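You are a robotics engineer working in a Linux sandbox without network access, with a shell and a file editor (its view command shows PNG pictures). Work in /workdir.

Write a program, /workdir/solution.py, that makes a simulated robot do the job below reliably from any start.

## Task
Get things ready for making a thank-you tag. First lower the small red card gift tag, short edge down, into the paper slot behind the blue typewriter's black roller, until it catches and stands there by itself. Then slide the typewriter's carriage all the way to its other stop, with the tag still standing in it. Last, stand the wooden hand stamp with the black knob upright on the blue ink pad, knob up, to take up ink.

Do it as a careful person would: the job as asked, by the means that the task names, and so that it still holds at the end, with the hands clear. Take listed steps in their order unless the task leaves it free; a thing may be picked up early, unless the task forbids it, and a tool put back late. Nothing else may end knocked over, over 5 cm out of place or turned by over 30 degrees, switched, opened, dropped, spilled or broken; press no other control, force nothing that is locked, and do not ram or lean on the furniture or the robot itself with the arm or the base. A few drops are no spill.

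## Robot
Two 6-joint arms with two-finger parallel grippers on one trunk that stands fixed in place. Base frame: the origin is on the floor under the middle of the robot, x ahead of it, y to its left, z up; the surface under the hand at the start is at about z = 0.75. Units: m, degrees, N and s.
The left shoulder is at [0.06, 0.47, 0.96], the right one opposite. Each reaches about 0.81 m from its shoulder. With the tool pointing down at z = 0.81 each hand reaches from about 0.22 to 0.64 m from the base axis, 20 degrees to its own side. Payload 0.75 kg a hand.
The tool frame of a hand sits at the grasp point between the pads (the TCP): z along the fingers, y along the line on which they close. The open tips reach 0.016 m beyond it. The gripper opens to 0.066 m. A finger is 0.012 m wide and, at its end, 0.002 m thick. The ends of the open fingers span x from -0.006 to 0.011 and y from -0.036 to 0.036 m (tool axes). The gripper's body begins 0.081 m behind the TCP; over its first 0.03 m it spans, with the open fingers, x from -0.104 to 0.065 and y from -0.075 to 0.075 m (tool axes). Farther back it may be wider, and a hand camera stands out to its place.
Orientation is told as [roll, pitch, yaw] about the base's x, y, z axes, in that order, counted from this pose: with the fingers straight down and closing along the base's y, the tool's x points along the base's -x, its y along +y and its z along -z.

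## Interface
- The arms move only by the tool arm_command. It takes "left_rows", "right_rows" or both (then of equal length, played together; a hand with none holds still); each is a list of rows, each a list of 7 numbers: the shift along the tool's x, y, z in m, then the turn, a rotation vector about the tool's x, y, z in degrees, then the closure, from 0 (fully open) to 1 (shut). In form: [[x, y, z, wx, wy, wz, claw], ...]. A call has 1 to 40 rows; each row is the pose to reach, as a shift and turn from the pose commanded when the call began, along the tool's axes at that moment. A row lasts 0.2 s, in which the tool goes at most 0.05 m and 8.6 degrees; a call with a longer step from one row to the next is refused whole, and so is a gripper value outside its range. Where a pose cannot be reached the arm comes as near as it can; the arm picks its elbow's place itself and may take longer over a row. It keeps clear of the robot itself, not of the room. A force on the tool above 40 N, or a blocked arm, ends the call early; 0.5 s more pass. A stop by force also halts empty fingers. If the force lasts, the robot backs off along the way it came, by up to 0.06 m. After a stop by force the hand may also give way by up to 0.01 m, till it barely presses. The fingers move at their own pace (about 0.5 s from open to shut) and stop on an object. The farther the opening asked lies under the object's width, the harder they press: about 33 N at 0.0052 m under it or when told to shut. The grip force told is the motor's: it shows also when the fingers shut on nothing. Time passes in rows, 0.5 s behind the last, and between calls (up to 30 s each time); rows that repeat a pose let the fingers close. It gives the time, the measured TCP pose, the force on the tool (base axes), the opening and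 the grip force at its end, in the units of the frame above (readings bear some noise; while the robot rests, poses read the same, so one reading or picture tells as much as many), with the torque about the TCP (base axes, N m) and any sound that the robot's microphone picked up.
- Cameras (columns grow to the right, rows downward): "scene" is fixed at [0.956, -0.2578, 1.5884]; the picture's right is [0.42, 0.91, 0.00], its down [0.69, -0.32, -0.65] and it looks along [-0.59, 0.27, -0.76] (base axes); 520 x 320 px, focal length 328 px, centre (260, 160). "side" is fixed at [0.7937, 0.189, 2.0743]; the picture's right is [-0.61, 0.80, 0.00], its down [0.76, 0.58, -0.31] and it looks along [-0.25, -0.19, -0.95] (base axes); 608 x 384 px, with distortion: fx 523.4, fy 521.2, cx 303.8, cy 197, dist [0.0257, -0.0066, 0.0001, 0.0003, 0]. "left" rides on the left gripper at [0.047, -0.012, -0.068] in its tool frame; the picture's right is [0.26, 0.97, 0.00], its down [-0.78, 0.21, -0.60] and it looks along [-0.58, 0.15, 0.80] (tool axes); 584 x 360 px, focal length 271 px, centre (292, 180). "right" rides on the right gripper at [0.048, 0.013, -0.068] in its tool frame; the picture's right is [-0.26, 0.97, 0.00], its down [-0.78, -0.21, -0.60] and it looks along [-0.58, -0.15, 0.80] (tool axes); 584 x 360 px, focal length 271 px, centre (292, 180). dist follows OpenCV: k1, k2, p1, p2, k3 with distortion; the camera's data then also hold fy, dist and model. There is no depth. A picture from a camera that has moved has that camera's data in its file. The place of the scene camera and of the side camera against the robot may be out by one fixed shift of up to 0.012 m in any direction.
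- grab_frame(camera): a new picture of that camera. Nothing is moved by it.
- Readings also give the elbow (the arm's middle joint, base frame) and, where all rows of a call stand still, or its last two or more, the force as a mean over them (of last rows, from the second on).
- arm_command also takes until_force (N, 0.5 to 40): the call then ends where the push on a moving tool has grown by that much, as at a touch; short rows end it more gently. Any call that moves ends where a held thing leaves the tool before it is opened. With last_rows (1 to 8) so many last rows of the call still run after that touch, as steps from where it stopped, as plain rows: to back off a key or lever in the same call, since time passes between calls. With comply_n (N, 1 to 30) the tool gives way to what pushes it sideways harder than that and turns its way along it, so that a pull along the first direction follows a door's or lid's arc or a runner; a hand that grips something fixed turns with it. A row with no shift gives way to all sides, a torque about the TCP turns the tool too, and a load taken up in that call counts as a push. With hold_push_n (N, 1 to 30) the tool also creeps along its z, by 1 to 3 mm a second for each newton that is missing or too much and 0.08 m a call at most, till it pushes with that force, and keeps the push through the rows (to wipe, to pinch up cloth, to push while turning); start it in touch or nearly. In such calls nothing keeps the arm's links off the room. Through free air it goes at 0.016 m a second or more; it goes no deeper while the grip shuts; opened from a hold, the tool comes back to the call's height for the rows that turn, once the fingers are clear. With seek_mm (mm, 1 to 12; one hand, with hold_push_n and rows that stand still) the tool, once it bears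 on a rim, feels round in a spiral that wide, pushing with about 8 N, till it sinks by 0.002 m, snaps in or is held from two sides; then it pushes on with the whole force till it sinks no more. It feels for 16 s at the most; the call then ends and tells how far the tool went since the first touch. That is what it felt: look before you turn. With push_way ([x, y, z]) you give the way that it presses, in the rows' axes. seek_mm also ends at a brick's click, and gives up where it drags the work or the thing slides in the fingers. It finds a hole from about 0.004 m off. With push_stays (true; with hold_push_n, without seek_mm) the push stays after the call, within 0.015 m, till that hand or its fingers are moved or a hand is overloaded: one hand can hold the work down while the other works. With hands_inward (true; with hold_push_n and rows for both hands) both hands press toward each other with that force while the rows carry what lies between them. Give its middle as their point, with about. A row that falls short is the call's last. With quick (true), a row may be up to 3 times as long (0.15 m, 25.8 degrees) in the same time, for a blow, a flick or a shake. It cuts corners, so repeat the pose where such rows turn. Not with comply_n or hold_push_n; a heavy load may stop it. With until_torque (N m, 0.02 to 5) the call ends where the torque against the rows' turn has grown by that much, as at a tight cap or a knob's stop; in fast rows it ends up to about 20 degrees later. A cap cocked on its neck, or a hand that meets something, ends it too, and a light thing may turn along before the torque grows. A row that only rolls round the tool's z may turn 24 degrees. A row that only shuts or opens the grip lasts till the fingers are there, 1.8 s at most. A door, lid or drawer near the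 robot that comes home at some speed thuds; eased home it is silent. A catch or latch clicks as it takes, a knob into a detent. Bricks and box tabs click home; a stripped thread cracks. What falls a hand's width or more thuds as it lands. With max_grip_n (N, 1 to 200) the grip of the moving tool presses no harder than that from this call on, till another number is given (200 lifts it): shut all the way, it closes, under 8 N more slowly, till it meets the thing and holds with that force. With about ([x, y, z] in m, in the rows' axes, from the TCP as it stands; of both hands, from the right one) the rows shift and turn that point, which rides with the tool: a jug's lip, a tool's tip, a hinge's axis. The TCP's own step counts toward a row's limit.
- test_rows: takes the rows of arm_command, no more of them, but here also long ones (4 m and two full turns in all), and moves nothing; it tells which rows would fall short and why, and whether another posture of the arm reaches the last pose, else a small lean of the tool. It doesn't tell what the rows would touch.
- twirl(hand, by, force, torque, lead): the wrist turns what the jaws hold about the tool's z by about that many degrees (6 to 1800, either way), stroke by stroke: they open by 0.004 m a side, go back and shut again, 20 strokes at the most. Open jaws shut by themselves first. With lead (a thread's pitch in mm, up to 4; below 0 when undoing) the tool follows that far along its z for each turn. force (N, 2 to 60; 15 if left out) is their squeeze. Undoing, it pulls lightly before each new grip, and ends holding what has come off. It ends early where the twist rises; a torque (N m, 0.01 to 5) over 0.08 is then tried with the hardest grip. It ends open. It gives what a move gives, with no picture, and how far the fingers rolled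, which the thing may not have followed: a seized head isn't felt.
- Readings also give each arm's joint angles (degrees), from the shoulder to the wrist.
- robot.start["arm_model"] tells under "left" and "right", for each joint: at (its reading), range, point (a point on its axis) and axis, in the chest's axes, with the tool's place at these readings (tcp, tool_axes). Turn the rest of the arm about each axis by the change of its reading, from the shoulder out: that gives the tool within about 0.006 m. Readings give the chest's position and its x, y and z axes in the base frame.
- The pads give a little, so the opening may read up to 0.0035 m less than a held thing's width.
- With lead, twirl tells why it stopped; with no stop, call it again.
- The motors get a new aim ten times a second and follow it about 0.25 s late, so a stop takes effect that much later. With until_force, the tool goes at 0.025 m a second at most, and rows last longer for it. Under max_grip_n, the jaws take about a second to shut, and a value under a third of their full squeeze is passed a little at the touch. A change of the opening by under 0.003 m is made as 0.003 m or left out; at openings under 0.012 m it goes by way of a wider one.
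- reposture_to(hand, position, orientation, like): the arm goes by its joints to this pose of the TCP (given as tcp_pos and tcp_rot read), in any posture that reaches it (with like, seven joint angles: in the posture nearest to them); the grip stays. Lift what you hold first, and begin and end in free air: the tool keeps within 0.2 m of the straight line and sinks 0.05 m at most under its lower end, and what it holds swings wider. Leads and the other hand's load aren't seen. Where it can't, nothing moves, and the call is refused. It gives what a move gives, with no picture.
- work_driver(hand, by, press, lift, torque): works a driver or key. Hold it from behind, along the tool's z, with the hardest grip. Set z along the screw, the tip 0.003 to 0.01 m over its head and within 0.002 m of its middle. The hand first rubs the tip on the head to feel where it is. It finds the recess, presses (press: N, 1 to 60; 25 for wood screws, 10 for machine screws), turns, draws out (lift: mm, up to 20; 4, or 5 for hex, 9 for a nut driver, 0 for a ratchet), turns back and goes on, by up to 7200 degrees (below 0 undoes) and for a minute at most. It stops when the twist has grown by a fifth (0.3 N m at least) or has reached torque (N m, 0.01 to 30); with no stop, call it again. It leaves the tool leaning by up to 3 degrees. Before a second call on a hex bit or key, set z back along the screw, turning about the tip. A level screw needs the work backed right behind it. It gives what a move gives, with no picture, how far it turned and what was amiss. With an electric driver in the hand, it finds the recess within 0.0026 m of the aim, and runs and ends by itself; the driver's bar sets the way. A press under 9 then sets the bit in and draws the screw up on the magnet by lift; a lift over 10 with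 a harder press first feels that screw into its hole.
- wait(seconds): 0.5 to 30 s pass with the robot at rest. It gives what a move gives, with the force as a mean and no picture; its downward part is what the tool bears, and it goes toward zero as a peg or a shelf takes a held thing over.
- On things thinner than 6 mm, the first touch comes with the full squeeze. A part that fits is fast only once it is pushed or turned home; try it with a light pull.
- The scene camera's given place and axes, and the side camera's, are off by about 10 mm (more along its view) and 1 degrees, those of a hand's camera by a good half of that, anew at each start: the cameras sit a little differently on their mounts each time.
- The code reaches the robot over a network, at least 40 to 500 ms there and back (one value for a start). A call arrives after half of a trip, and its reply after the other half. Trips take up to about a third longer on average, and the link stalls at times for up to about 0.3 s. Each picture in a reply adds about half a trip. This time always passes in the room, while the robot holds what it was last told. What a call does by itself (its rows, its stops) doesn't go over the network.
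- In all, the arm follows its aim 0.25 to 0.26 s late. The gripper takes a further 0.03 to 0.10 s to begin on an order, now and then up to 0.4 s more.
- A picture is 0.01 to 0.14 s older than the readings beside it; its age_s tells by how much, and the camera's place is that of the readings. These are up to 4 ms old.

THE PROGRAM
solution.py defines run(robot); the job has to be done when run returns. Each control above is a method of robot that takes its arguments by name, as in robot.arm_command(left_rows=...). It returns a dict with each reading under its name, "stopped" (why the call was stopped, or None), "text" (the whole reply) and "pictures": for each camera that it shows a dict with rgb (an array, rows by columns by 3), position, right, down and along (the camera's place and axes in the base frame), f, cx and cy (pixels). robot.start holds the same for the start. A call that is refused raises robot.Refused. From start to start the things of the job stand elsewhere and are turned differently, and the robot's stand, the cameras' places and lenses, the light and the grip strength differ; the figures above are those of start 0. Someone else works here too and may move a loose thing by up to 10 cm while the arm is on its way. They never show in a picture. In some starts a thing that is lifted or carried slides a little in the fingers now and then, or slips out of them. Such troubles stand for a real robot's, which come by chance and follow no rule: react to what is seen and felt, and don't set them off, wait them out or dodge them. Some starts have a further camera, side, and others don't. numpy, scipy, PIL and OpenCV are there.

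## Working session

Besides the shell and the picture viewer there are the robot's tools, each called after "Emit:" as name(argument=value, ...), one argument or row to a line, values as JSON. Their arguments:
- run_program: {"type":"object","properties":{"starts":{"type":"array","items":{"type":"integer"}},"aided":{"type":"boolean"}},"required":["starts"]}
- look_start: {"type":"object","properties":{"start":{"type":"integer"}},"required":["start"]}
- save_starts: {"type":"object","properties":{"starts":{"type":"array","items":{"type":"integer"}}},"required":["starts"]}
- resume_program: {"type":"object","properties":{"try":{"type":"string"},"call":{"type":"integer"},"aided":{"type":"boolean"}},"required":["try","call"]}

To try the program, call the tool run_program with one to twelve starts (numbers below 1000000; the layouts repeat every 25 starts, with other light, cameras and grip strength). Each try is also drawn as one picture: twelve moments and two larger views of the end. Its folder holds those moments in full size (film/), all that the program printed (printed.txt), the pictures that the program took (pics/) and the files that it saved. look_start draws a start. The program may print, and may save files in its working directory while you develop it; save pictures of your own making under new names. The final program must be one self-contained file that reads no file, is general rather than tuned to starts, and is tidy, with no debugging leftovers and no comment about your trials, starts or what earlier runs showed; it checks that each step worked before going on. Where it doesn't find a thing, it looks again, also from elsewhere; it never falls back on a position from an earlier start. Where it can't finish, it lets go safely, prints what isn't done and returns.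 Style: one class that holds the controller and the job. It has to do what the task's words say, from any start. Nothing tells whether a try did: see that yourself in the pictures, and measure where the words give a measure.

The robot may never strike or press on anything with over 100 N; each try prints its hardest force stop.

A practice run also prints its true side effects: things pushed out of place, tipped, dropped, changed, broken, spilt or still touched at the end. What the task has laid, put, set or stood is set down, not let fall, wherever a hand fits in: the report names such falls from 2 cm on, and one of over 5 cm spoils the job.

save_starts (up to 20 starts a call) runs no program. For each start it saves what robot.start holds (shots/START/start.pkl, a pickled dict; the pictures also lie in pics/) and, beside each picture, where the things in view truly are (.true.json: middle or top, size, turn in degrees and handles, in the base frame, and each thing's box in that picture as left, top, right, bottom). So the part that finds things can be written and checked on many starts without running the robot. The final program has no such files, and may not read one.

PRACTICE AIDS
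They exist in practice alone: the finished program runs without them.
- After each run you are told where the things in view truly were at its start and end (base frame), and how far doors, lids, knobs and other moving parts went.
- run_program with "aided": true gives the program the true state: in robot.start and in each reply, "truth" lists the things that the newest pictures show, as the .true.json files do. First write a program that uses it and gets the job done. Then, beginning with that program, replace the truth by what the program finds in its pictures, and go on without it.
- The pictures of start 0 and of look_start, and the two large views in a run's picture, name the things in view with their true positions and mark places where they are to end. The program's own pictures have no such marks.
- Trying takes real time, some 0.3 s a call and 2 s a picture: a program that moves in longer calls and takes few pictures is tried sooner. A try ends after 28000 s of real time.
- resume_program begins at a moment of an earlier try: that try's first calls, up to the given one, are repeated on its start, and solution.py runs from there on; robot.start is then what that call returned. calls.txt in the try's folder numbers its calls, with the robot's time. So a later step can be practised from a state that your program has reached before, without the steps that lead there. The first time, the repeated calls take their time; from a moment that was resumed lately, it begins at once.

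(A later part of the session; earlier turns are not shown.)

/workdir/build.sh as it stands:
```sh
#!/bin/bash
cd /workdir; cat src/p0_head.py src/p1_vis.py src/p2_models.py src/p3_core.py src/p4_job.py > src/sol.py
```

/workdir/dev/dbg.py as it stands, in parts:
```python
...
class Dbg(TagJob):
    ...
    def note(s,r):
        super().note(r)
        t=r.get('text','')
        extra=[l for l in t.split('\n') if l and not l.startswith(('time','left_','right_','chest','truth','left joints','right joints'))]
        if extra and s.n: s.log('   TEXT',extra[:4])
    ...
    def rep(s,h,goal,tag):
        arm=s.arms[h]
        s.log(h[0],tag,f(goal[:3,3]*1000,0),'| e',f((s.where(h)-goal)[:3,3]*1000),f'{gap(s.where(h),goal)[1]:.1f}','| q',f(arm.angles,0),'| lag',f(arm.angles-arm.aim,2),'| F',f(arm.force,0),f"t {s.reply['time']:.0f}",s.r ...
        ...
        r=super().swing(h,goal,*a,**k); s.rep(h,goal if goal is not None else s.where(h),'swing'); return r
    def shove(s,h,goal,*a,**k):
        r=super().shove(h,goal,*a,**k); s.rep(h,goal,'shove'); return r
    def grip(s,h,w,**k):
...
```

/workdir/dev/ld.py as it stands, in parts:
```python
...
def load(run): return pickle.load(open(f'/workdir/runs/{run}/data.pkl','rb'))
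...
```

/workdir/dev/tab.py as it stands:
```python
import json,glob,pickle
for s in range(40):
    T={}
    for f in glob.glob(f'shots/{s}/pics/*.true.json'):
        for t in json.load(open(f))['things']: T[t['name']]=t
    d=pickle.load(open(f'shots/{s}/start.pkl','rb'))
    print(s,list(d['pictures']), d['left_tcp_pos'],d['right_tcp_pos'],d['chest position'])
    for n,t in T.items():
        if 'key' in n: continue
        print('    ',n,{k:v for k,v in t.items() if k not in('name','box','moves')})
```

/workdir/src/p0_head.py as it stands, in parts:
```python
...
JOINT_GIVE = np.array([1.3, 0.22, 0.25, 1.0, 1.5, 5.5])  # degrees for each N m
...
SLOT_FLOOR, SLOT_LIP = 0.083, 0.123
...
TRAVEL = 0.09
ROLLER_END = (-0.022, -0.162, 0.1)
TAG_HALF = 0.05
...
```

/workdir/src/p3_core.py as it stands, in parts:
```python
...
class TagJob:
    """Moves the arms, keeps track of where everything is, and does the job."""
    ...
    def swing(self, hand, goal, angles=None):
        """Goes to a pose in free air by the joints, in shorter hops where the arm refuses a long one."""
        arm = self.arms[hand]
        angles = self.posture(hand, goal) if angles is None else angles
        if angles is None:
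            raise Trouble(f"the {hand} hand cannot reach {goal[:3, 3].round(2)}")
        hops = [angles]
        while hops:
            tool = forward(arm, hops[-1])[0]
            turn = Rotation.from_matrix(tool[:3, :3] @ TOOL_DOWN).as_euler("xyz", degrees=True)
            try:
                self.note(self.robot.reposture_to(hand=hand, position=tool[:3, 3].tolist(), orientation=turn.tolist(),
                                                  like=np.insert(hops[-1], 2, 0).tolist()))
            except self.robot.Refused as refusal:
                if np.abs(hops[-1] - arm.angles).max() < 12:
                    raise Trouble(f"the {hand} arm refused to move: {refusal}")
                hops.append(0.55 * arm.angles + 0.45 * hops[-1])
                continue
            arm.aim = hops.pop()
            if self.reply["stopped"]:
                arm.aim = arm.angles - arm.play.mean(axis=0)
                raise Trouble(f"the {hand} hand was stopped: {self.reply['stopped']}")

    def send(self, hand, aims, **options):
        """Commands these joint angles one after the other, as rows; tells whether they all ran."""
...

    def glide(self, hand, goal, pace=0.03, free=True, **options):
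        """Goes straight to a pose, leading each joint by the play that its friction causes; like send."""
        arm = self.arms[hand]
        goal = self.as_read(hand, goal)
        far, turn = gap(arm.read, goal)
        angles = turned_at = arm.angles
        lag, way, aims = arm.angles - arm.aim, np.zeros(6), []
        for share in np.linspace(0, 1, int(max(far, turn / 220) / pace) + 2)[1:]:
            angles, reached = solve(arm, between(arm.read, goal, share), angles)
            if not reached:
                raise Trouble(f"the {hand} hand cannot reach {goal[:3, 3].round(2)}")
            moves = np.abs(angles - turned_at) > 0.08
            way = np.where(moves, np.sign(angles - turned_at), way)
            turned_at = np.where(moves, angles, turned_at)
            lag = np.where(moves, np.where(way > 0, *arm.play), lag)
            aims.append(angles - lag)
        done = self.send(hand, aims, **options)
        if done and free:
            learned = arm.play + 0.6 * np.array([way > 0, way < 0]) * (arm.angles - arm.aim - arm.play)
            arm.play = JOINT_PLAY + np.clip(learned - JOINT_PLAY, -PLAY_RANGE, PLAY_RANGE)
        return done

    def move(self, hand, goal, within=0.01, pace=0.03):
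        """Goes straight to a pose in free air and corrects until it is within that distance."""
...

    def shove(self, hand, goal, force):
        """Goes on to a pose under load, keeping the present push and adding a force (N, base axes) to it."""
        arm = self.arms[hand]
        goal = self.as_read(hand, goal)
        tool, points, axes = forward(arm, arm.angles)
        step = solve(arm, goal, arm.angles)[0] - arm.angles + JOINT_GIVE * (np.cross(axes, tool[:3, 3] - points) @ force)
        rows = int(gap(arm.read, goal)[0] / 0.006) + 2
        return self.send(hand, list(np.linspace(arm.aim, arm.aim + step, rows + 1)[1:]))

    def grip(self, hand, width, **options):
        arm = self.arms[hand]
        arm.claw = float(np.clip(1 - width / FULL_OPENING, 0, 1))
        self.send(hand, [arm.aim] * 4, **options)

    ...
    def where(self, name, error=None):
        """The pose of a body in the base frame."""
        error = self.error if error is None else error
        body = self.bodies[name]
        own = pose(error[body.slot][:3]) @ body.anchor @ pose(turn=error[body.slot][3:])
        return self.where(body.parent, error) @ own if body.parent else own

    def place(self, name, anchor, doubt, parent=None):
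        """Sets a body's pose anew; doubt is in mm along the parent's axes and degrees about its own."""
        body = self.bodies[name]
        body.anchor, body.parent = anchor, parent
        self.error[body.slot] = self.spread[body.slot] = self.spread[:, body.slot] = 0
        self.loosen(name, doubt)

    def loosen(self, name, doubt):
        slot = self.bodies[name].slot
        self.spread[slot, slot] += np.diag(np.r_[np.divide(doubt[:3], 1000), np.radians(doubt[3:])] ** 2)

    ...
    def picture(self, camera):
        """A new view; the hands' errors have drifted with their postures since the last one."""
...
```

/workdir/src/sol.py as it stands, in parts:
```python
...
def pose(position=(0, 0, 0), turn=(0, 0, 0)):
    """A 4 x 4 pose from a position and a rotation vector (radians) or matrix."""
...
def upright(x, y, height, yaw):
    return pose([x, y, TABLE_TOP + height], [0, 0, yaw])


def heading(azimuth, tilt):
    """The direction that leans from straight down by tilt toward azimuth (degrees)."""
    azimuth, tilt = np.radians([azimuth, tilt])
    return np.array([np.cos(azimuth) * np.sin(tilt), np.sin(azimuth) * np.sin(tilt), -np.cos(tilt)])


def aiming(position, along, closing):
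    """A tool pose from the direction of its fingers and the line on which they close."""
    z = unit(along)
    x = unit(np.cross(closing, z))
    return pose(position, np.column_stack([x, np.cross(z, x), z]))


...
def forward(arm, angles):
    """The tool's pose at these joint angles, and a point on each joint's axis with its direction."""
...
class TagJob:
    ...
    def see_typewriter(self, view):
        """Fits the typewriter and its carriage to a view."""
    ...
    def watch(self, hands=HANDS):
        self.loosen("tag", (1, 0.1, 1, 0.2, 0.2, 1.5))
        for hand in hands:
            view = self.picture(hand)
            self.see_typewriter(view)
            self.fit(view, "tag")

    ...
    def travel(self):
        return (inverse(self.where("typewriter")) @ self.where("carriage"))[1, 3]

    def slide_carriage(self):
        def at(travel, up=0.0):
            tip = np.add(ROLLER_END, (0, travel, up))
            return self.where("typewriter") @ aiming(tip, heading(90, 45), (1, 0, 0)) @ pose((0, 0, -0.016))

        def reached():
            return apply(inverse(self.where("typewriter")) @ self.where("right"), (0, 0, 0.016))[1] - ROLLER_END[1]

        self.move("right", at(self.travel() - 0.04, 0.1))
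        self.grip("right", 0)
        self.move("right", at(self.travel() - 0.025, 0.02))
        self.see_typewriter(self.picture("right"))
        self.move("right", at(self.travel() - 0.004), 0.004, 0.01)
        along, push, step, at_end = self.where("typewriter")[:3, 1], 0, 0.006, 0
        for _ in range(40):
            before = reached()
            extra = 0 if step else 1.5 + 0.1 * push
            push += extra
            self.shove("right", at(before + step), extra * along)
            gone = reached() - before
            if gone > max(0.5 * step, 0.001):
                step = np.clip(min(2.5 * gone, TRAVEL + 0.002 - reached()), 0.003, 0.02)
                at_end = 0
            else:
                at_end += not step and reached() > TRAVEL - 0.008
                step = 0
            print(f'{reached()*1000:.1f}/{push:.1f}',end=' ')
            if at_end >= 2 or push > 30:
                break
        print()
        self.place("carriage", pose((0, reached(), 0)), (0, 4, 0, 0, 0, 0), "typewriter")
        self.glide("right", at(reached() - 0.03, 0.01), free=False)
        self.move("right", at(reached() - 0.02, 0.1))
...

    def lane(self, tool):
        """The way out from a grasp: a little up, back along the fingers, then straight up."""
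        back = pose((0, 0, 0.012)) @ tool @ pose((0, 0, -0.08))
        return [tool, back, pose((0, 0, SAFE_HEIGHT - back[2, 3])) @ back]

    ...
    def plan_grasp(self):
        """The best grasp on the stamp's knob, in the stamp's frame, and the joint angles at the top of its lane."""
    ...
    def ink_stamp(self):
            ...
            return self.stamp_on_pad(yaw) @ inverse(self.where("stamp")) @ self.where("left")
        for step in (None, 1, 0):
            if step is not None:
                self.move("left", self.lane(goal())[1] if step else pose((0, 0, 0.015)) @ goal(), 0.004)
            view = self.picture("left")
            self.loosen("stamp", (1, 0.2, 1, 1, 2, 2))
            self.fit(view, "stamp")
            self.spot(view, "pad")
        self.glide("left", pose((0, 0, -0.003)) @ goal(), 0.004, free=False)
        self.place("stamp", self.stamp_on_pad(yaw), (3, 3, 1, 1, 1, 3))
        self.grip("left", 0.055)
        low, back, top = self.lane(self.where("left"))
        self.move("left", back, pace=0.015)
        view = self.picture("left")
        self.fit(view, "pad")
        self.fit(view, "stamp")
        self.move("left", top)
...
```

```bash
cd /workdir && python3 dev/tab.py 2>/dev/null | head -40
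```

```text
0 ['scene', 'right', 'left', 'side'] [0.3245, 0.1422, 1.04] [0.2756, -0.0912, 1.0686] [0.0, 0.0001, 0.9602]
     gift tag {'centre': [0.58, -0.33, 0.819], 'size': [0.05, 0.1, 0.002], 'yaw': -90.0, 'tilt': 0, 'foot_top_z': [0.818, 0.819]}
     typewriter paper slot {'top': [0.536, -0.05, 0.833], 'size': [0.146, 0.006], 'yaw': -90.0}
     typewriter carriage {'centre': [0.519, -0.048, 0.846], 'handles': [[0.412, 0.08, 0.874]], 'axis': [0.0, 1.0, 0.0], 'now': 0.0, 'shut_open': [0.0, 0.09]}
     thanks stamp {'centre': [0.274, 0.17, 0.784], 'size': [0.06, 0.03, 0.068], 'yaw': 156.0, 'tilt': 0, 'foot_top_z': [0.75, 0.818]}
     blue ink pad {'centre': [0.665, 0.217, 0.757], 'size': [0.1, 0.075, 0.015], 'yaw': 18.0, 'tilt': 0, 'foot_top_z': [0.75, 0.765]}
1 ['scene', 'right', 'left', 'side'] [0.3388, 0.246, 1.0658] [0.2764, -0.088, 1.0767] [0.0002, 0.0001, 0.96]
     gift tag {'centre': [0.53, -0.28, 0.819], 'size': [0.05, 0.1, 0.002], 'yaw': -90.0, 'tilt': 0, 'foot_top_z': [0.818, 0.819]}
     typewriter paper slot {'top': [0.486, 0.0, 0.833], 'size': [0.146, 0.006], 'yaw': -90.0}
     typewriter carriage {'centre': [0.469, 0.002, 0.846], 'handles': [[0.362, 0.13, 0.874]], 'axis': [0.0, 1.0, 0.0], 'now': 0.0, 'shut_open': [0.0, 0.09]}
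     thanks stamp {'centre': [0.422, 0.219, 0.784], 'size': [0.06, 0.03, 0.068], 'yaw': 175.0, 'tilt': 0, 'foot_top_z': [0.75, 0.818]}
     blue ink pad {'centre': [0.568, 0.219, 0.757], 'size': [0.1, 0.075, 0.015], 'yaw': 112.0, 'tilt': 0, 'foot_top_z': [0.75, 0.765]}
2 ['scene', 'right', 'left', 'side'] [0.346, 0.2355, 1.0417] [0.3388, -0.1028, 1.0387] [0.0001, -0.0001, 0.96]
     gift tag {'centre': [0.53, -0.33, 0.819], 'size': [0.05, 0.1, 0.002], 'yaw': -90.0, 'tilt': 0, 'foot_top_z': [0.818, 0.819]}
     typewriter paper slot {'top': [0.486, -0.05, 0.833], 'size': [0.146, 0.006], 'yaw': -90.0}
     typewriter carriage {'centre': [0.469, -0.048, 0.846], 'handles': [[0.362, 0.08, 0.874]], 'axis': [0.0, 1.0, 0.0], 'now': 0.0, 'shut_open': [0.0, 0.09]}
     thanks stamp {'centre': [0.394, 0.252, 0.784], 'size': [0.06, 0.03, 0.068], 'yaw': 5.0, 'tilt': 0, 'foot_top_z': [0.75, 0.818]}
     blue ink pad {'centre': [0.546, 0.185, 0.757], 'size': [0.1, 0.075, 0.015], 'yaw': 49.0, 'tilt': 0, 'foot_top_z': [0.75, 0.765]}
3 ['scene', 'right', 'left', 'side'] [0.3605, 0.2125, 1.0405] [0.2836, -0.062, 1.0926] [0.0001, 0.0001, 0.96]
     gift tag {'centre': [0.53, -0.33, 0.819], 'size': [0.05, 0.1, 0.002], 'yaw': -90.0, 'tilt': 0, 'foot_top_z': [0.818, 0.819]}
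     typewriter paper slot {'top': [0.486, -0.05, 0.833], 'size': [0.146, 0.006], 'yaw': -90.0}
     typewriter carriage {'centre': [0.469, -0.048, 0.846], 'handles': [[0.362, 0.08, 0.874]], 'axis': [0.0, 1.0, 0.0], 'now': 0.0, 'shut_open': [0.0, 0.09]}
     thanks stamp {'centre': [0.378, 0.185, 0.784], 'size': [0.06, 0.03, 0.068], 'yaw': -127.0, 'tilt': 0, 'foot_top_z': [0.75, 0.818]}
     blue ink pad {'centre': [0.562, 0.267, 0.757], 'size': [0.1, 0.075, 0.015], 'yaw': 142.0, 'tilt': 0, 'foot_top_z': [0.75, 0.765]}
4 ['scene', 'right', 'left', 'side'] [0.2885, 0.2065, 1.1464] [0.3487, -0.0616, 1.0386] [0.0002, -0.0002, 0.9602]
     gift tag {'centre': [0.53, -0.33, 0.819], 'size': [0.05, 0.1, 0.002], 'yaw': -90.0, 'tilt': 0, 'foot_top_z': [0.818, 0.819]}
     typewriter paper slot {'top': [0.486, -0.05, 0.833], 'size': [0.146, 0.006], 'yaw': -90.0}
     typewriter carriage {'centre': [0.469, -0.048, 0.846], 'handles': [[0.362, 0.08, 0.874]], 'axis': [0.0, 1.0, 0.0], 'now': 0.0, 'shut_open': [0.0, 0.09]}
     thanks stamp {'centre': [0.325, 0.329, 0.784], 'size': [0.06, 0.03, 0.068], 'yaw': -9.0, 'tilt': 0, 'foot_top_z': [0.75, 0.818]}
     blue ink pad {'centre': [0.612, 0.247, 0.757], 'size': [0.1, 0.075, 0.015], 'yaw': -18.0, 'tilt': 0, 'foot_top_z': [0.75, 0.765]}
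5 ['scene', 'right', 'left', 'side'] [0.402, 0.3199, 1.0399] [0.2815, -0.0716, 1.0832] [-0.0, -0.0001, 0.9599]
     gift tag {'centre': [0.53, -0.33, 0.819], 'size': [0.05, 0.1, 0.002], 'yaw': -90.0, 'tilt': 0, 'foot_top_z': [0.818, 0.819]}
     typewriter paper slot {'top': [0.486, -0.05, 0.833], 'size': [0.146, 0.006], 'yaw': -90.0}
     typewriter carriage {'centre': [0.469, -0.048, 0.846], 'handles': [[0.362, 0.08, 0.874]], 'axis': [0.0, 1.0, 0.0], 'now': 0.0, 'shut_open': [0.0, 0.09]}
     thanks stamp {'centre': [0.327, 0.297, 0.784], 'size': [0.06, 0.03, 0.068], 'yaw': 153.0, 'tilt': 0, 'foot_top_z': [0.75, 0.818]}
     blue ink pad {'centre': [0.467, 0.386, 0.757], 'size': [0.1, 0.075, 0.015], 'yaw': -17.0, 'tilt': 0, 'foot_top_z': [0.75, 0.765]}
6 ['scene', 'right', 'left', 'side'] [0.3602, 0.3176, 1.0621] [0.3429, -0.0877, 1.0394] [0.0, -0.0001, 0.9599]
     gift tag {'centre': [0.53, -0.33, 0.819], 'size': [0.05, 0.1, 0.002], 'yaw': -90.0, 'tilt': 0, 'foot_top_z': [0.818, 0.819]}
     typewriter paper slot {'top': [0.486, -0.05, 0.833], 'size': [0.146, 0.006], 'yaw': -90.0}
     typewriter carriage {'centre': [0.469, -0.048, 0.846], 'handles': [[0.362, 0.08, 0.874]], 'axis': [0.0, 1.0, 0.0], 'now': 0.0, 'shut_open': [0.0, 0.09]}
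```

View /workdir/runs/013_start1/v21.jpg

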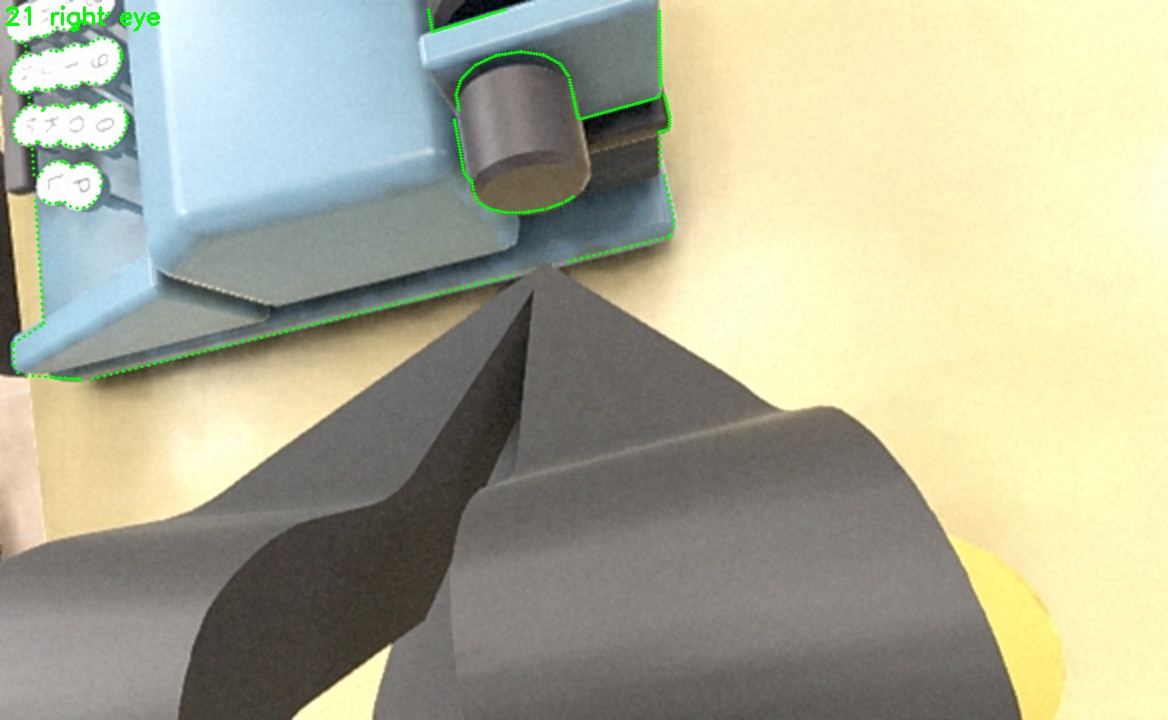

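View /workdir/runs/013_start1/v25.jpg

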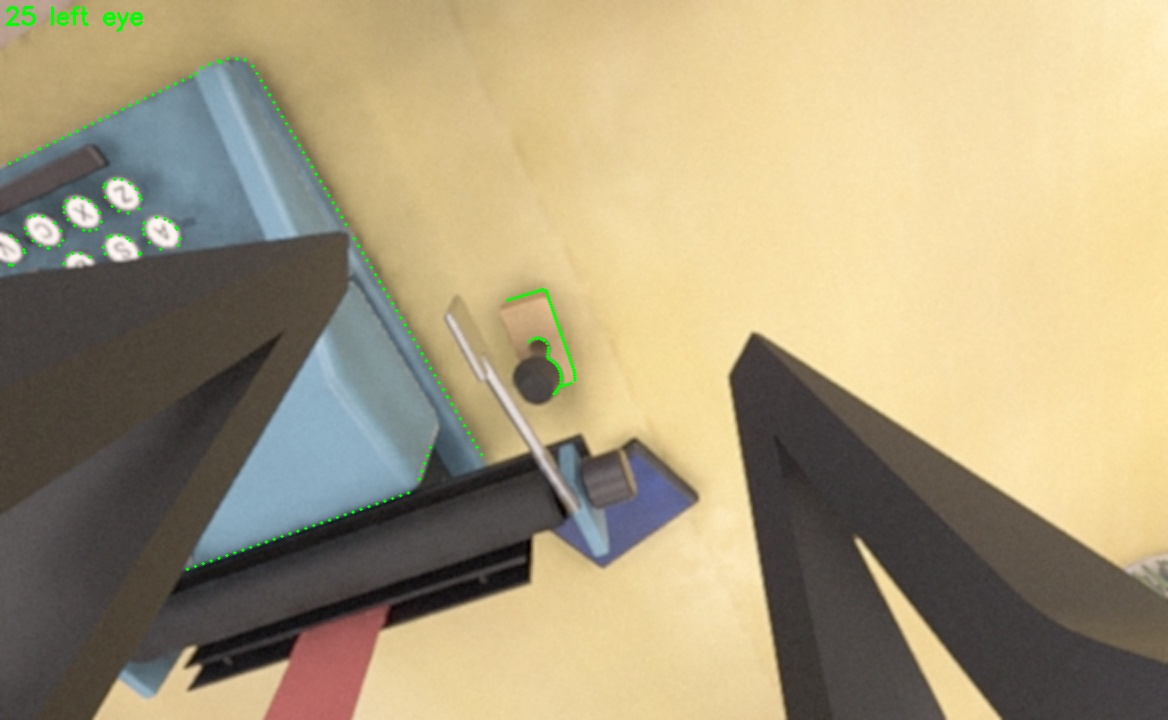

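```bash
cd /workdir && cat > dev/tab2.py <<'E'
import json,glob
for s in range(25):
    fs=sorted(glob.glob(f'shots/{s}/pics/*scene.true.json'))+sorted(glob.glob(f'shots/{s}/*scene*.true.json'))
    d=json.load(open(fs[0]))
    things=d if isinstance(d,list) else d.get('things',d)
    if s==0: print(type(d), (list(d.keys()) if isinstance(d,dict) else d[0]))
    o={}
    for f in glob.glob(f'shots/{s}/**/*.true.json',recursive=True):
        d=json.load(open(f)); th=d if isinstance(d,list) else d.get('things',[])
        for t in th: o[t['name']]=t
    g=lambda n:(o[n].get('centre') or o[n].get('top'))[:2] if n in o else None
    print(s,'slot',g('typewriter paper slot'),'stamp',g('thanks stamp'),o.get('thanks stamp',{}).get('yaw'),'pad',g('blue ink pad'),o.get('blue ink pad',{}).get('yaw'),[ (n,g(n)) for n in o if n not in('typewriter paper slot','thanks stamp','blue ink pad','gift tag','typewriter carriage')])
E
python3 dev/tab2.py
```

```text
<class 'dict'> ['time_s', 'things']
0 slot [0.536, -0.05] stamp [0.274, 0.17] 156.0 pad [0.665, 0.217] 18.0 [('digit 1 key', [0.378, 0.062]), ('digit 2 key', [0.378, 0.04]), ('letter q key', [0.357, 0.051]), ('letter w key', [0.357, 0.029]), ('digit 3 key', [0.378, 0.017]), ('letter a key', [0.336, 0.04]), ('letter e key', [0.357, 0.006]), ('letter s key', [0.336, 0.017]), ('digit 4 key', [0.378, -0.005]), ('digit 8 key', [0.378, -0.095]), ('digit 7 key', [0.378, -0.073])]
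1 slot [0.486, 0.0] stamp [0.422, 0.219] 175.0 pad [0.568, 0.219] 112.0 [('digit 0 key', [0.328, -0.09]), ('digit 9 key', [0.328, -0.068]), ('digit 8 key', [0.328, -0.045]), ('letter o key', [0.307, -0.079]), ('letter p key', [0.307, -0.101]), ('letter i key', [0.307, -0.056]), ('digit 7 key', [0.328, -0.023]), ('letter u key', [0.307, -0.034]), ('letter l key', [0.286, -0.09]), ('letter k key', [0.286, -0.068]), ('digit 6 key', [0.328, 0.0])]
2 slot [0.486, -0.05] stamp [0.394, 0.252] 5.0 pad [0.546, 0.185] 49.0 [('digit 8 key', [0.328, -0.095]), ('digit 9 key', [0.328, -0.118]), ('digit 7 key', [0.328, -0.073]), ('digit 0 key', [0.328, -0.14]), ('digit 6 key', [0.328, -0.05]), ('letter i key', [0.307, -0.106]), ('letter u key', [0.307, -0.084]), ('letter o key', [0.307, -0.129]), ('digit 5 key', [0.328, -0.028]), ('letter y key', [0.307, -0.061]), ('letter p key', [0.307, -0.151])]
3 slot [0.486, -0.05] stamp [0.378, 0.185] -127.0 pad [0.562, 0.267] 142.0 [('digit 1 key', [0.328, 0.062]), ('digit 2 key', [0.328, 0.04]), ('digit 6 key', [0.328, -0.05]), ('digit 7 key', [0.328, -0.073]), ('digit 5 key', [0.328, -0.028]), ('letter q key', [0.307, 0.051]), ('digit 8 key', [0.328, -0.095]), ('digit 4 key', [0.328, -0.005]), ('letter y key', [0.307, -0.061]), ('letter t key', [0.307, -0.039]), ('digit 9 key', [0.328, -0.118])]
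4 slot [0.486, -0.05] stamp [0.325, 0.329] -9.0 pad [0.612, 0.247] -18.0 [('digit 6 key', [0.328, -0.05]), ('digit 7 key', [0.328, -0.073]), ('digit 5 key', [0.328, -0.028]), ('digit 8 key', [0.328, -0.095]), ('digit 4 key', [0.328, -0.005]), ('digit 9 key', [0.328, -0.118]), ('letter y key', [0.307, -0.061]), ('letter t key', [0.307, -0.039]), ('digit 3 key', [0.328, 0.017]), ('letter u key', [0.307, -0.084]), ('letter r key', [0.307, -0.016])]
5 slot [0.486, -0.05] stamp [0.327, 0.297] 153.0 pad [0.467, 0.386] -17.0 [('digit 7 key', [0.328, -0.072]), ('digit 8 key', [0.328, -0.095]), ('digit 6 key', [0.328, -0.05]), ('digit 9 key', [0.328, -0.117]), ('digit 5 key', [0.328, -0.027]), ('letter u key', [0.307, -0.084]), ('digit 0 key', [0.328, -0.14]), ('letter y key', [0.307, -0.061]), ('letter i key', [0.307, -0.106]), ('letter t key', [0.307, -0.039]), ('digit 4 key', [0.328, -0.005])]
6 slot [0.486, -0.05] stamp [0.31, 0.379] -95.0 pad [0.5, 0.383] 175.0 [('digit 8 key', [0.328, -0.095]), ('digit 7 key', [0.328, -0.072]), ('digit 9 key', [0.328, -0.117]), ('digit 6 key', [0.328, -0.05]), ('digit 0 key', [0.328, -0.14]), ('digit 5 key', [0.328, -0.027]), ('letter u key', [0.307, -0.084]), ('letter i key', [0.307, -0.106]), ('letter y key', [0.307, -0.061]), ('letter o key', [0.307, -0.129]), ('digit 4 key', [0.328, -0.005])]
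7 slot [0.536, -0.05] stamp [0.452, 0.22] -128.0 pad [0.665, 0.221] -44.0 [('digit 0 key', [0.378, -0.14]), ('digit 9 key', [0.378, -0.117]), ('digit 8 key', [0.378, -0.095]), ('letter p key', [0.357, -0.151]), ('letter o key', [0.357, -0.129]), ('letter i key', [0.357, -0.106]), ('digit 7 key', [0.378, -0.072]), ('letter u key', [0.357, -0.084]), ('letter l key', [0.336, -0.14]), ('letter k key', [0.336, -0.117]), ('letter j key', [0.336, -0.095])]
8 slot [0.486, -0.05] stamp [0.333, 0.181] -110.0 pad [0.519, 0.255] -25.0 [('digit 6 key', [0.328, -0.05]), ('digit 7 key', [0.328, -0.073]), ('digit 5 key', [0.328, -0.028]), ('digit 8 key', [0.328, -0.095]), ('digit 4 key', [0.328, -0.005]), ('digit 9 key', [0.328, -0.118]), ('letter y key', [0.307, -0.061]), ('letter t key', [0.307, -0.039]), ('letter u key', [0.307, -0.084]), ('letter r key', [0.307, -0.016]), ('letter i key', [0.307, -0.106])]
9 slot [0.486, -0.05] stamp [0.382, 0.171] -120.0 pad [0.577, 0.358] 115.0 [('digit 8 key', [0.328, -0.095]), ('digit 7 key', [0.328, -0.073]), ('digit 9 key', [0.328, -0.118]), ('digit 6 key', [0.328, -0.05]), ('digit 0 key', [0.328, -0.14]), ('letter u key', [0.307, -0.084]), ('letter i key', [0.307, -0.106]), ('letter y key', [0.307, -0.061]), ('letter o key', [0.307, -0.129]), ('digit 5 key', [0.328, -0.028]), ('letter t key', [0.307, -0.039])]
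10 slot [0.486, -0.05] stamp [0.288, 0.222] 63.0 pad [0.551, 0.187] -136.0 [('digit 8 key', [0.328, -0.095]), ('digit 7 key', [0.328, -0.072]), ('digit 9 key', [0.328, -0.117]), ('digit 6 key', [0.328, -0.05]), ('digit 0 key', [0.328, -0.14]), ('letter u key', [0.307, -0.084]), ('digit 5 key', [0.328, -0.027]), ('letter i key', [0.307, -0.106]), ('letter y key', [0.307, -0.061]), ('letter o key', [0.307, -0.129]), ('letter t key', [0.307, -0.039])]
11 slot [0.486, -0.05] stamp [0.403, 0.376] 6.0 pad [0.543, 0.247] 165.0 [('digit 6 key', [0.328, -0.05]), ('digit 7 key', [0.328, -0.073]), ('digit 5 key', [0.328, -0.028]), ('digit 8 key', [0.328, -0.095]), ('digit 4 key', [0.328, -0.005]), ('digit 9 key', [0.328, -0.118]), ('letter y key', [0.307, -0.061]), ('letter t key', [0.307, -0.039]), ('letter u key', [0.307, -0.084]), ('digit 3 key', [0.328, 0.017]), ('digit 0 key', [0.328, -0.14])]
12 slot [0.486, -0.05] stamp [0.23, 0.145] 160.0 pad [0.586, 0.348] -96.0 [('digit 7 key', [0.328, -0.072]), ('digit 8 key', [0.328, -0.095]), ('digit 6 key', [0.328, -0.05]), ('digit 9 key', [0.328, -0.117]), ('digit 5 key', [0.328, -0.027]), ('digit 0 key', [0.328, -0.14]), ('letter u key', [0.307, -0.084]), ('letter y key', [0.307, -0.061]), ('digit 4 key', [0.328, -0.005]), ('letter i key', [0.307, -0.106]), ('letter t key', [0.307, -0.039])]
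13 slot [0.486, 0.0] stamp [0.369, 0.344] 33.0 pad [0.467, 0.42] 83.0 [('digit 7 key', [0.328, -0.023]), ('digit 6 key', [0.328, 0.0]), ('digit 8 key', [0.328, -0.045]), ('digit 5 key', [0.328, 0.022]), ('digit 9 key', [0.328, -0.068]), ('letter y key', [0.307, -0.011]), ('letter u key', [0.307, -0.034]), ('letter t key', [0.307, 0.011]), ('letter i key', [0.307, -0.056]), ('digit 4 key', [0.328, 0.045]), ('digit 0 key', [0.328, -0.09])]
14 slot [0.486, -0.05] stamp [0.348, 0.216] 167.0 pad [0.468, 0.322] -93.0 [('digit 8 key', [0.328, -0.095]), ('digit 7 key', [0.328, -0.072]), ('digit 1 key', [0.328, 0.063]), ('digit 9 key', [0.328, -0.117]), ('digit 6 key', [0.328, -0.05]), ('digit 0 key', [0.328, -0.14]), ('letter u key', [0.307, -0.084]), ('digit 5 key', [0.328, -0.027]), ('letter i key', [0.307, -0.106]), ('letter y key', [0.307, -0.061]), ('letter o key', [0.307, -0.129])]
15 slot [0.486, -0.1] stamp [0.399, 0.128] -46.0 pad [0.459, 0.344] -80.0 [('digit 7 key', [0.328, -0.122]), ('digit 8 key', [0.328, -0.145]), ('digit 6 key', [0.328, -0.1]), ('digit 9 key', [0.328, -0.167]), ('digit 5 key', [0.328, -0.077]), ('digit 0 key', [0.328, -0.19]), ('letter u key', [0.307, -0.134]), ('letter y key', [0.307, -0.111]), ('letter i key', [0.307, -0.156]), ('digit 4 key', [0.328, -0.055]), ('letter t key', [0.307, -0.089])]
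16 slot [0.486, 0.0] stamp [0.354, 0.318] -176.0 pad [0.543, 0.318] 10.0 [('digit 1 key', [0.328, 0.113]), ('digit 2 key', [0.328, 0.09]), ('letter q key', [0.307, 0.101]), ('digit 3 key', [0.328, 0.068]), ('letter w key', [0.307, 0.079]), ('letter a key', [0.286, 0.09]), ('digit 4 key', [0.328, 0.045]), ('letter e key', [0.307, 0.056]), ('letter s key', [0.286, 0.068]), ('letter z key', [0.265, 0.079]), ('digit 5 key', [0.328, 0.023])]
17 slot [0.486, -0.05] stamp [0.375, 0.166] -95.0 pad [0.542, 0.346] -77.0 [('digit 7 key', [0.328, -0.073]), ('digit 8 key', [0.328, -0.095]), ('digit 6 key', [0.328, -0.05]), ('digit 9 key', [0.328, -0.118]), ('digit 5 key', [0.328, -0.028]), ('letter u key', [0.307, -0.084]), ('letter y key', [0.307, -0.061]), ('digit 0 key', [0.328, -0.14]), ('letter i key', [0.307, -0.106]), ('letter t key', [0.307, -0.039]), ('digit 4 key', [0.328, -0.005])]
18 slot [0.536, -0.05] stamp [0.265, 0.32] 28.0 pad [0.634, 0.372] -144.0 [('digit 8 key', [0.378, -0.095]), ('digit 9 key', [0.378, -0.117]), ('digit 7 key', [0.378, -0.072]), ('digit 0 key', [0.378, -0.14]), ('digit 6 key', [0.378, -0.05]), ('letter i key', [0.357, -0.106]), ('letter u key', [0.357, -0.084]), ('letter o key', [0.357, -0.129]), ('letter y key', [0.357, -0.061]), ('digit 5 key', [0.378, -0.027]), ('letter p key', [0.357, -0.151])]
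19 slot [0.486, -0.05] stamp [0.307, 0.198] -110.0 pad [0.453, 0.222] -36.0 [('digit 8 key', [0.328, -0.095]), ('digit 9 key', [0.328, -0.117]), ('digit 7 key', [0.328, -0.072]), ('digit 0 key', [0.328, -0.14]), ('digit 6 key', [0.328, -0.05]), ('letter i key', [0.307, -0.106]), ('letter u key', [0.307, -0.084]), ('letter o key', [0.307, -0.129]), ('digit 5 key', [0.328, -0.027]), ('letter y key', [0.307, -0.061]), ('letter p key', [0.307, -0.151])]
20 slot [0.486, -0.05] stamp [0.384, 0.33] -3.0 pad [0.407, 0.162] -12.0 [('digit 1 key', [0.328, 0.063]), ('digit 6 key', [0.328, -0.05]), ('digit 7 key', [0.328, -0.072]), ('digit 5 key', [0.328, -0.027]), ('digit 8 key', [0.328, -0.095]), ('digit 2 key', [0.328, 0.04]), ('digit 4 key', [0.328, -0.005]), ('digit 9 key', [0.328, -0.117]), ('letter q key', [0.307, 0.051]), ('letter y key', [0.307, -0.061]), ('letter t key', [0.307, -0.039])]
21 slot [0.536, -0.05] stamp [0.265, 0.232] 60.0 pad [0.589, 0.373] 28.0 [('digit 6 key', [0.378, -0.05]), ('digit 7 key', [0.378, -0.073]), ('digit 5 key', [0.378, -0.028]), ('digit 8 key', [0.378, -0.095]), ('digit 4 key', [0.378, -0.005]), ('letter y key', [0.357, -0.061]), ('digit 9 key', [0.378, -0.118]), ('letter t key', [0.357, -0.039]), ('letter u key', [0.357, -0.084]), ('letter r key', [0.357, -0.016]), ('letter i key', [0.357, -0.106])]
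22 slot [0.536, -0.05] stamp [0.425, 0.386] 4.0 pad [0.51, 0.281] 128.0 [('digit 6 key', [0.378, -0.05]), ('digit 7 key', [0.378, -0.073]), ('digit 5 key', [0.378, -0.028]), ('digit 8 key', [0.378, -0.095]), ('digit 4 key', [0.378, -0.005]), ('letter y key', [0.357, -0.061]), ('letter t key', [0.357, -0.039]), ('digit 9 key', [0.378, -0.118]), ('letter u key', [0.357, -0.084]), ('letter r key', [0.357, -0.016]), ('digit 3 key', [0.378, 0.017])]
23 slot [0.536, -0.05] stamp [0.34, 0.144] -6.0 pad [0.47, 0.254] -170.0 [('digit 1 key', [0.378, 0.063]), ('digit 2 key', [0.378, 0.04]), ('letter q key', [0.357, 0.051]), ('digit 3 key', [0.378, 0.018]), ('letter w key', [0.357, 0.029]), ('letter a key', [0.336, 0.04]), ('letter e key', [0.357, 0.006]), ('digit 4 key', [0.378, -0.005]), ('letter s key', [0.336, 0.018]), ('letter z key', [0.315, 0.029]), ('letter r key', [0.357, -0.016])]
24 slot [0.486, -0.1] stamp [0.415, 0.215] 56.0 pad [0.626, 0.177] 120.0 [('digit 7 key', [0.328, -0.122]), ('digit 8 key', [0.328, -0.145]), ('digit 6 key', [0.328, -0.1]), ('digit 9 key', [0.328, -0.167]), ('digit 5 key', [0.328, -0.077]), ('digit 0 key', [0.328, -0.19]), ('letter u key', [0.307, -0.134]), ('letter y key', [0.307, -0.111]), ('digit 4 key', [0.328, -0.055]), ('letter i key', [0.307, -0.156]), ('letter t key', [0.307, -0.089])]
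```

```bash
cd /workdir && python3 - <<'E'
import re
p='src/p3_core.py'; s=open(p).read()
a=s.index('    def shove(self'); b=s.index('    def grip(self')
s=s[:a]+'''    def relax(self, hand):
        """Takes the strain out of an arm that holds on to something."""
        arm = self.arms[hand]
        self.send(hand, list(np.linspace(arm.aim, arm.angles - arm.play.mean(axis=0), 4)[1:]))

'''+s[b:]
s=s.replace('''    def glide(self, hand, goal, pace=0.03, free=True, **options):
        """Goes straight to a pose, leading each joint by the play that its friction causes; like send."""''','''    def glide(self, hand, goal, pace=0.03, push=None):
        """Goes straight to a pose, leading each joint by its play and by what a push (N) takes; like send."""''')
s=s.replace('''            aims.append(angles - lag)
        done = self.send(hand, aims, **options)
        if done and free:''','''            aims.append(angles - lag)
            if push is not None:
                tool, points, axes = forward(arm, angles)
                aims[-1] += JOINT_GIVE * (np.cross(axes, tool[:3, 3] - points) @ push) * min(len(aims) / 3, 1)
        done = self.send(hand, aims)
        if done and push is None:''')
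s=s.replace("                arm.aim = arm.angles - arm.play.mean(axis=0)\n","                arm.aim = arm.angles\n")
open(p,'w').write(s)
p='src/p4_job.py'; s=open(p).read()
a=s.index('    def slide_carriage(self'); b=s.index('    def lane(self')
s=s[:a]+'''    def slide_carriage(self):
        def knob(back, up):
            return self.where("carriage") @ aiming(np.add(ROLLER_END, (0, -back, up)), heading(90, 35), (1, 0, 0))

        self.move("right", knob(0.03, 0.1))
        self.grip("right", 0.045)
        self.move("right", knob(0.015, 0.04), 0.004)
        self.see_typewriter(self.picture("right"))
        self.move("right", knob(0, 0), 0.003, 0.015)
        self.grip("right", 0, max_grip_n=20)
        start, along, left = self.where("right"), self.where("typewriter")[:3, 1], TRAVEL - self.travel()
        for force in (5, 8, 11):
            self.glide("right", pose((left + 0.002) * along) @ start, 0.007, force * along)
            gone = (self.where("right") - start)[:3, 3] @ along
            self.relax("right")
            print(f'{force}: {gone*1000:.1f} {(self.where("right") - start)[:3, 3]*1000}')
            self.place("carriage", pose((0, gone, 0)), (0, 4, 0, 0, 0, 0), "typewriter")
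            self.loosen("typewriter", (2, 2, 0, 0, 0, 0.5))
            self.see_typewriter(self.picture("right"))
        self.grip("right", 0.04, max_grip_n=200)
        self.move("right", pose((0, -0.02, 0.05)) @ self.where("right"), pace=0.015)
        self.watch()
        self.move("right", pose((0, -0.12, 0.1)) @ self.where("right"))

'''+s[b:]
s=s.replace('0.004, free=False)','0.004, np.zeros(3))')
open(p,'w').write(s)
p='src/p0_head.py'; s=open(p).read()
s=s.replace("ROLLER_END = (-0.022, -0.162, 0.1)","ROLLER_END = (-0.022, -0.155, 0.104)")
open(p,'w').write(s)
p='dev/dbg.py'; s=open(p).read()
s=s.replace("'right joints'))","'right joints','stops so far'))")
s=s.replace('''    def shove(s,h,goal,*a,**k):
        r=super().shove(h,goal,*a,**k); s.rep(h,goal,'shove'); return r''','''    def relax(s,h):
        w=s.where(h); r=super().relax(h); s.rep(h,w,'relax'); return r''')
open(p,'w').write(s)
E
./build.sh
cat > dev/t_plan.py <<'E'
import sys,pickle,json,glob,time; sys.path.insert(0,'/workdir/src')
import sol; from sol import *
class R: pass
def job(s,travel=0.09):
    r=R(); r.start=pickle.load(open(f'/workdir/shots/{s}/start.pkl','rb'))
    j=TagJob(r); o={}
    for f in glob.glob(f'/workdir/shots/{s}/**/*.true.json',recursive=True):
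        for t in json.load(open(f))['things']: o[t['name']]=t
    x,y,_=o['typewriter paper slot']['top']
    z=(0,)*6
    j.place('typewriter',upright(x,y,0,0),z); j.place('carriage',pose((0,travel,0)),z,'typewriter')
    j.place('tag',pose((0,-0.005,SLOT_FLOOR+0.05),(0,np.pi/2,0)),z,'carriage')
    for n,k in (('stamp','thanks stamp'),('pad','blue ink pad')):
        j.place(n,upright(*o[k]['centre'][:2],0,np.radians(o[k]['yaw'])),z)
    j.arms['left'].angles=np.array([27.,11,89,0,68,5])
    return j
if __name__=='__main__':
  for s in map(int,sys.argv[1:]):
    j=job(s); t=time.time()
    try: g,a=j.plan_grasp()
    except Trouble as e: print(e)
    print(s,f'{time.time()-t:.1f}s')
E
python3 dev/t_plan.py $(seq 0 24)
```

```text
plan 158.76464009257467 34.999999999999986 [ 28.7698295   -4.49122451 114.02137119  37.13278383  71.40483855
  82.20938216]
0 12.8s
there is no clear way to take the stamp to the pad
1 0.8s
plan 148.95661592361708 34.999999999999986 [ 15.11936071  25.9230444   71.76271318  27.11538509 104.78609477
  51.82601905]
2 8.2s
plan 188.40556966628785 50.0 [ 11.8568247    3.86319991 111.1640099   54.02436894  70.68778813
  73.02347168]
3 1.4s
plan 126.32433222681512 19.999999999999993 [23.42791661  7.49438422 94.48031058  4.94161518 97.46257372 14.20390015]
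4 7.0s
plan 78.31003836335493 0.0 [ 3.29069932e+01 -6.49817707e+00  1.09009249e+02  4.31189756e-02
  7.74765271e+01  9.58506830e+01]
5 4.2s
plan 72.87967059364289 0.0 [ 1.99868615e+01 -1.62504904e+01  1.18735459e+02 -1.68994539e-02
  7.75689242e+01 -1.50522322e+01]
6 5.1s
plan 152.548342965134 34.999999999999986 [12.36940181 14.56448942 89.27418302 36.12971672 76.21866133 85.42052698]
7 4.6s
plan 162.64344814158295 19.999999999999993 [ 45.56163945  -8.88082274 113.9252556    1.84429136  55.06359333
  -5.27425883]
8 3.0s
plan 161.2939527402963 50.0 [ 14.7360763    0.61639482 115.31157267  56.42451765  62.84483421
  77.74650746]
9 1.1s
plan 171.79559121455327 34.999999999999986 [ 21.76745658 -20.0201712  129.21596338  36.82492044  60.25673882
 -81.05110252]
10 7.8s
plan 86.131406568865 0.0 [1.52907089e+01 3.81023466e-01 1.01121455e+02 5.11985346e-02
 7.85077828e+01 8.12408377e+01]
11 6.4s
plan 121.26956574212483 19.999999999999993 [ 71.67711011  16.07508882  82.36338523 -12.31805464  97.29809653
 141.7612748 ]
12 8.7s
plan 78.12115844268577 0.0 [ 2.21893287e+01 -3.61962137e+00  1.05866617e+02  2.29494796e-02
  7.77988895e+01  2.51536509e+01]
13 7.1s
plan 101.515891017493 0.0 [ 4.14400801e+01  5.60763855e+00  9.45385086e+01 -2.07387258e-02
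  7.98901061e+01 -3.16063844e+01]
14 4.9s
there is no clear way to take the stamp to the pad
15 0.6s
plan 99.3561835263445 0.0 [ 2.73429026e+01 -4.10683063e+00  1.06426211e+02  2.24996042e-02
  7.77249941e+01  3.12961963e+01]
16 9.2s
plan 176.72420527825093 50.0 [ 26.10026512 -14.46158875 131.63657378  58.16470377  34.50202599
  99.5664969 ]
17 1.6s
plan 109.8452487904084 19.999999999999993 [ 43.1758409   -1.42146152 105.65609875  -6.37151256  94.79311817
 -18.33432442]
18 9.8s
plan 171.68380320672048 34.999999999999986 [ 73.50911973  -5.5442374  115.15730266 -37.28170044  70.36704945
 -83.61152047]
19 5.8s
there is no clear way to take the stamp to the pad
20 5.7s
plan 104.24941369069106 0.0 [ 4.92365053e+01 -7.24069562e+00  1.09843156e+02  2.18324504e-02
  7.74333157e+01  1.91977584e+01]
21 9.7s
plan 75.2539493722011 0.0 [1.29273502e+01 3.84554388e+00 9.68126567e+01 4.23584785e-02
 7.93544573e+01 7.68801991e+01]
22 9.6s
plan 155.63313625661675 19.999999999999993 [ 53.09173133  -2.42064062 106.77929076  -6.89723339  56.68923731
  19.87824444]
23 4.2s
plan 124.69996871842406 34.999999999999986 [15.3321093  21.64162417 78.60527104 32.9785851  92.02176062 68.84758263]
24 14.2s
```

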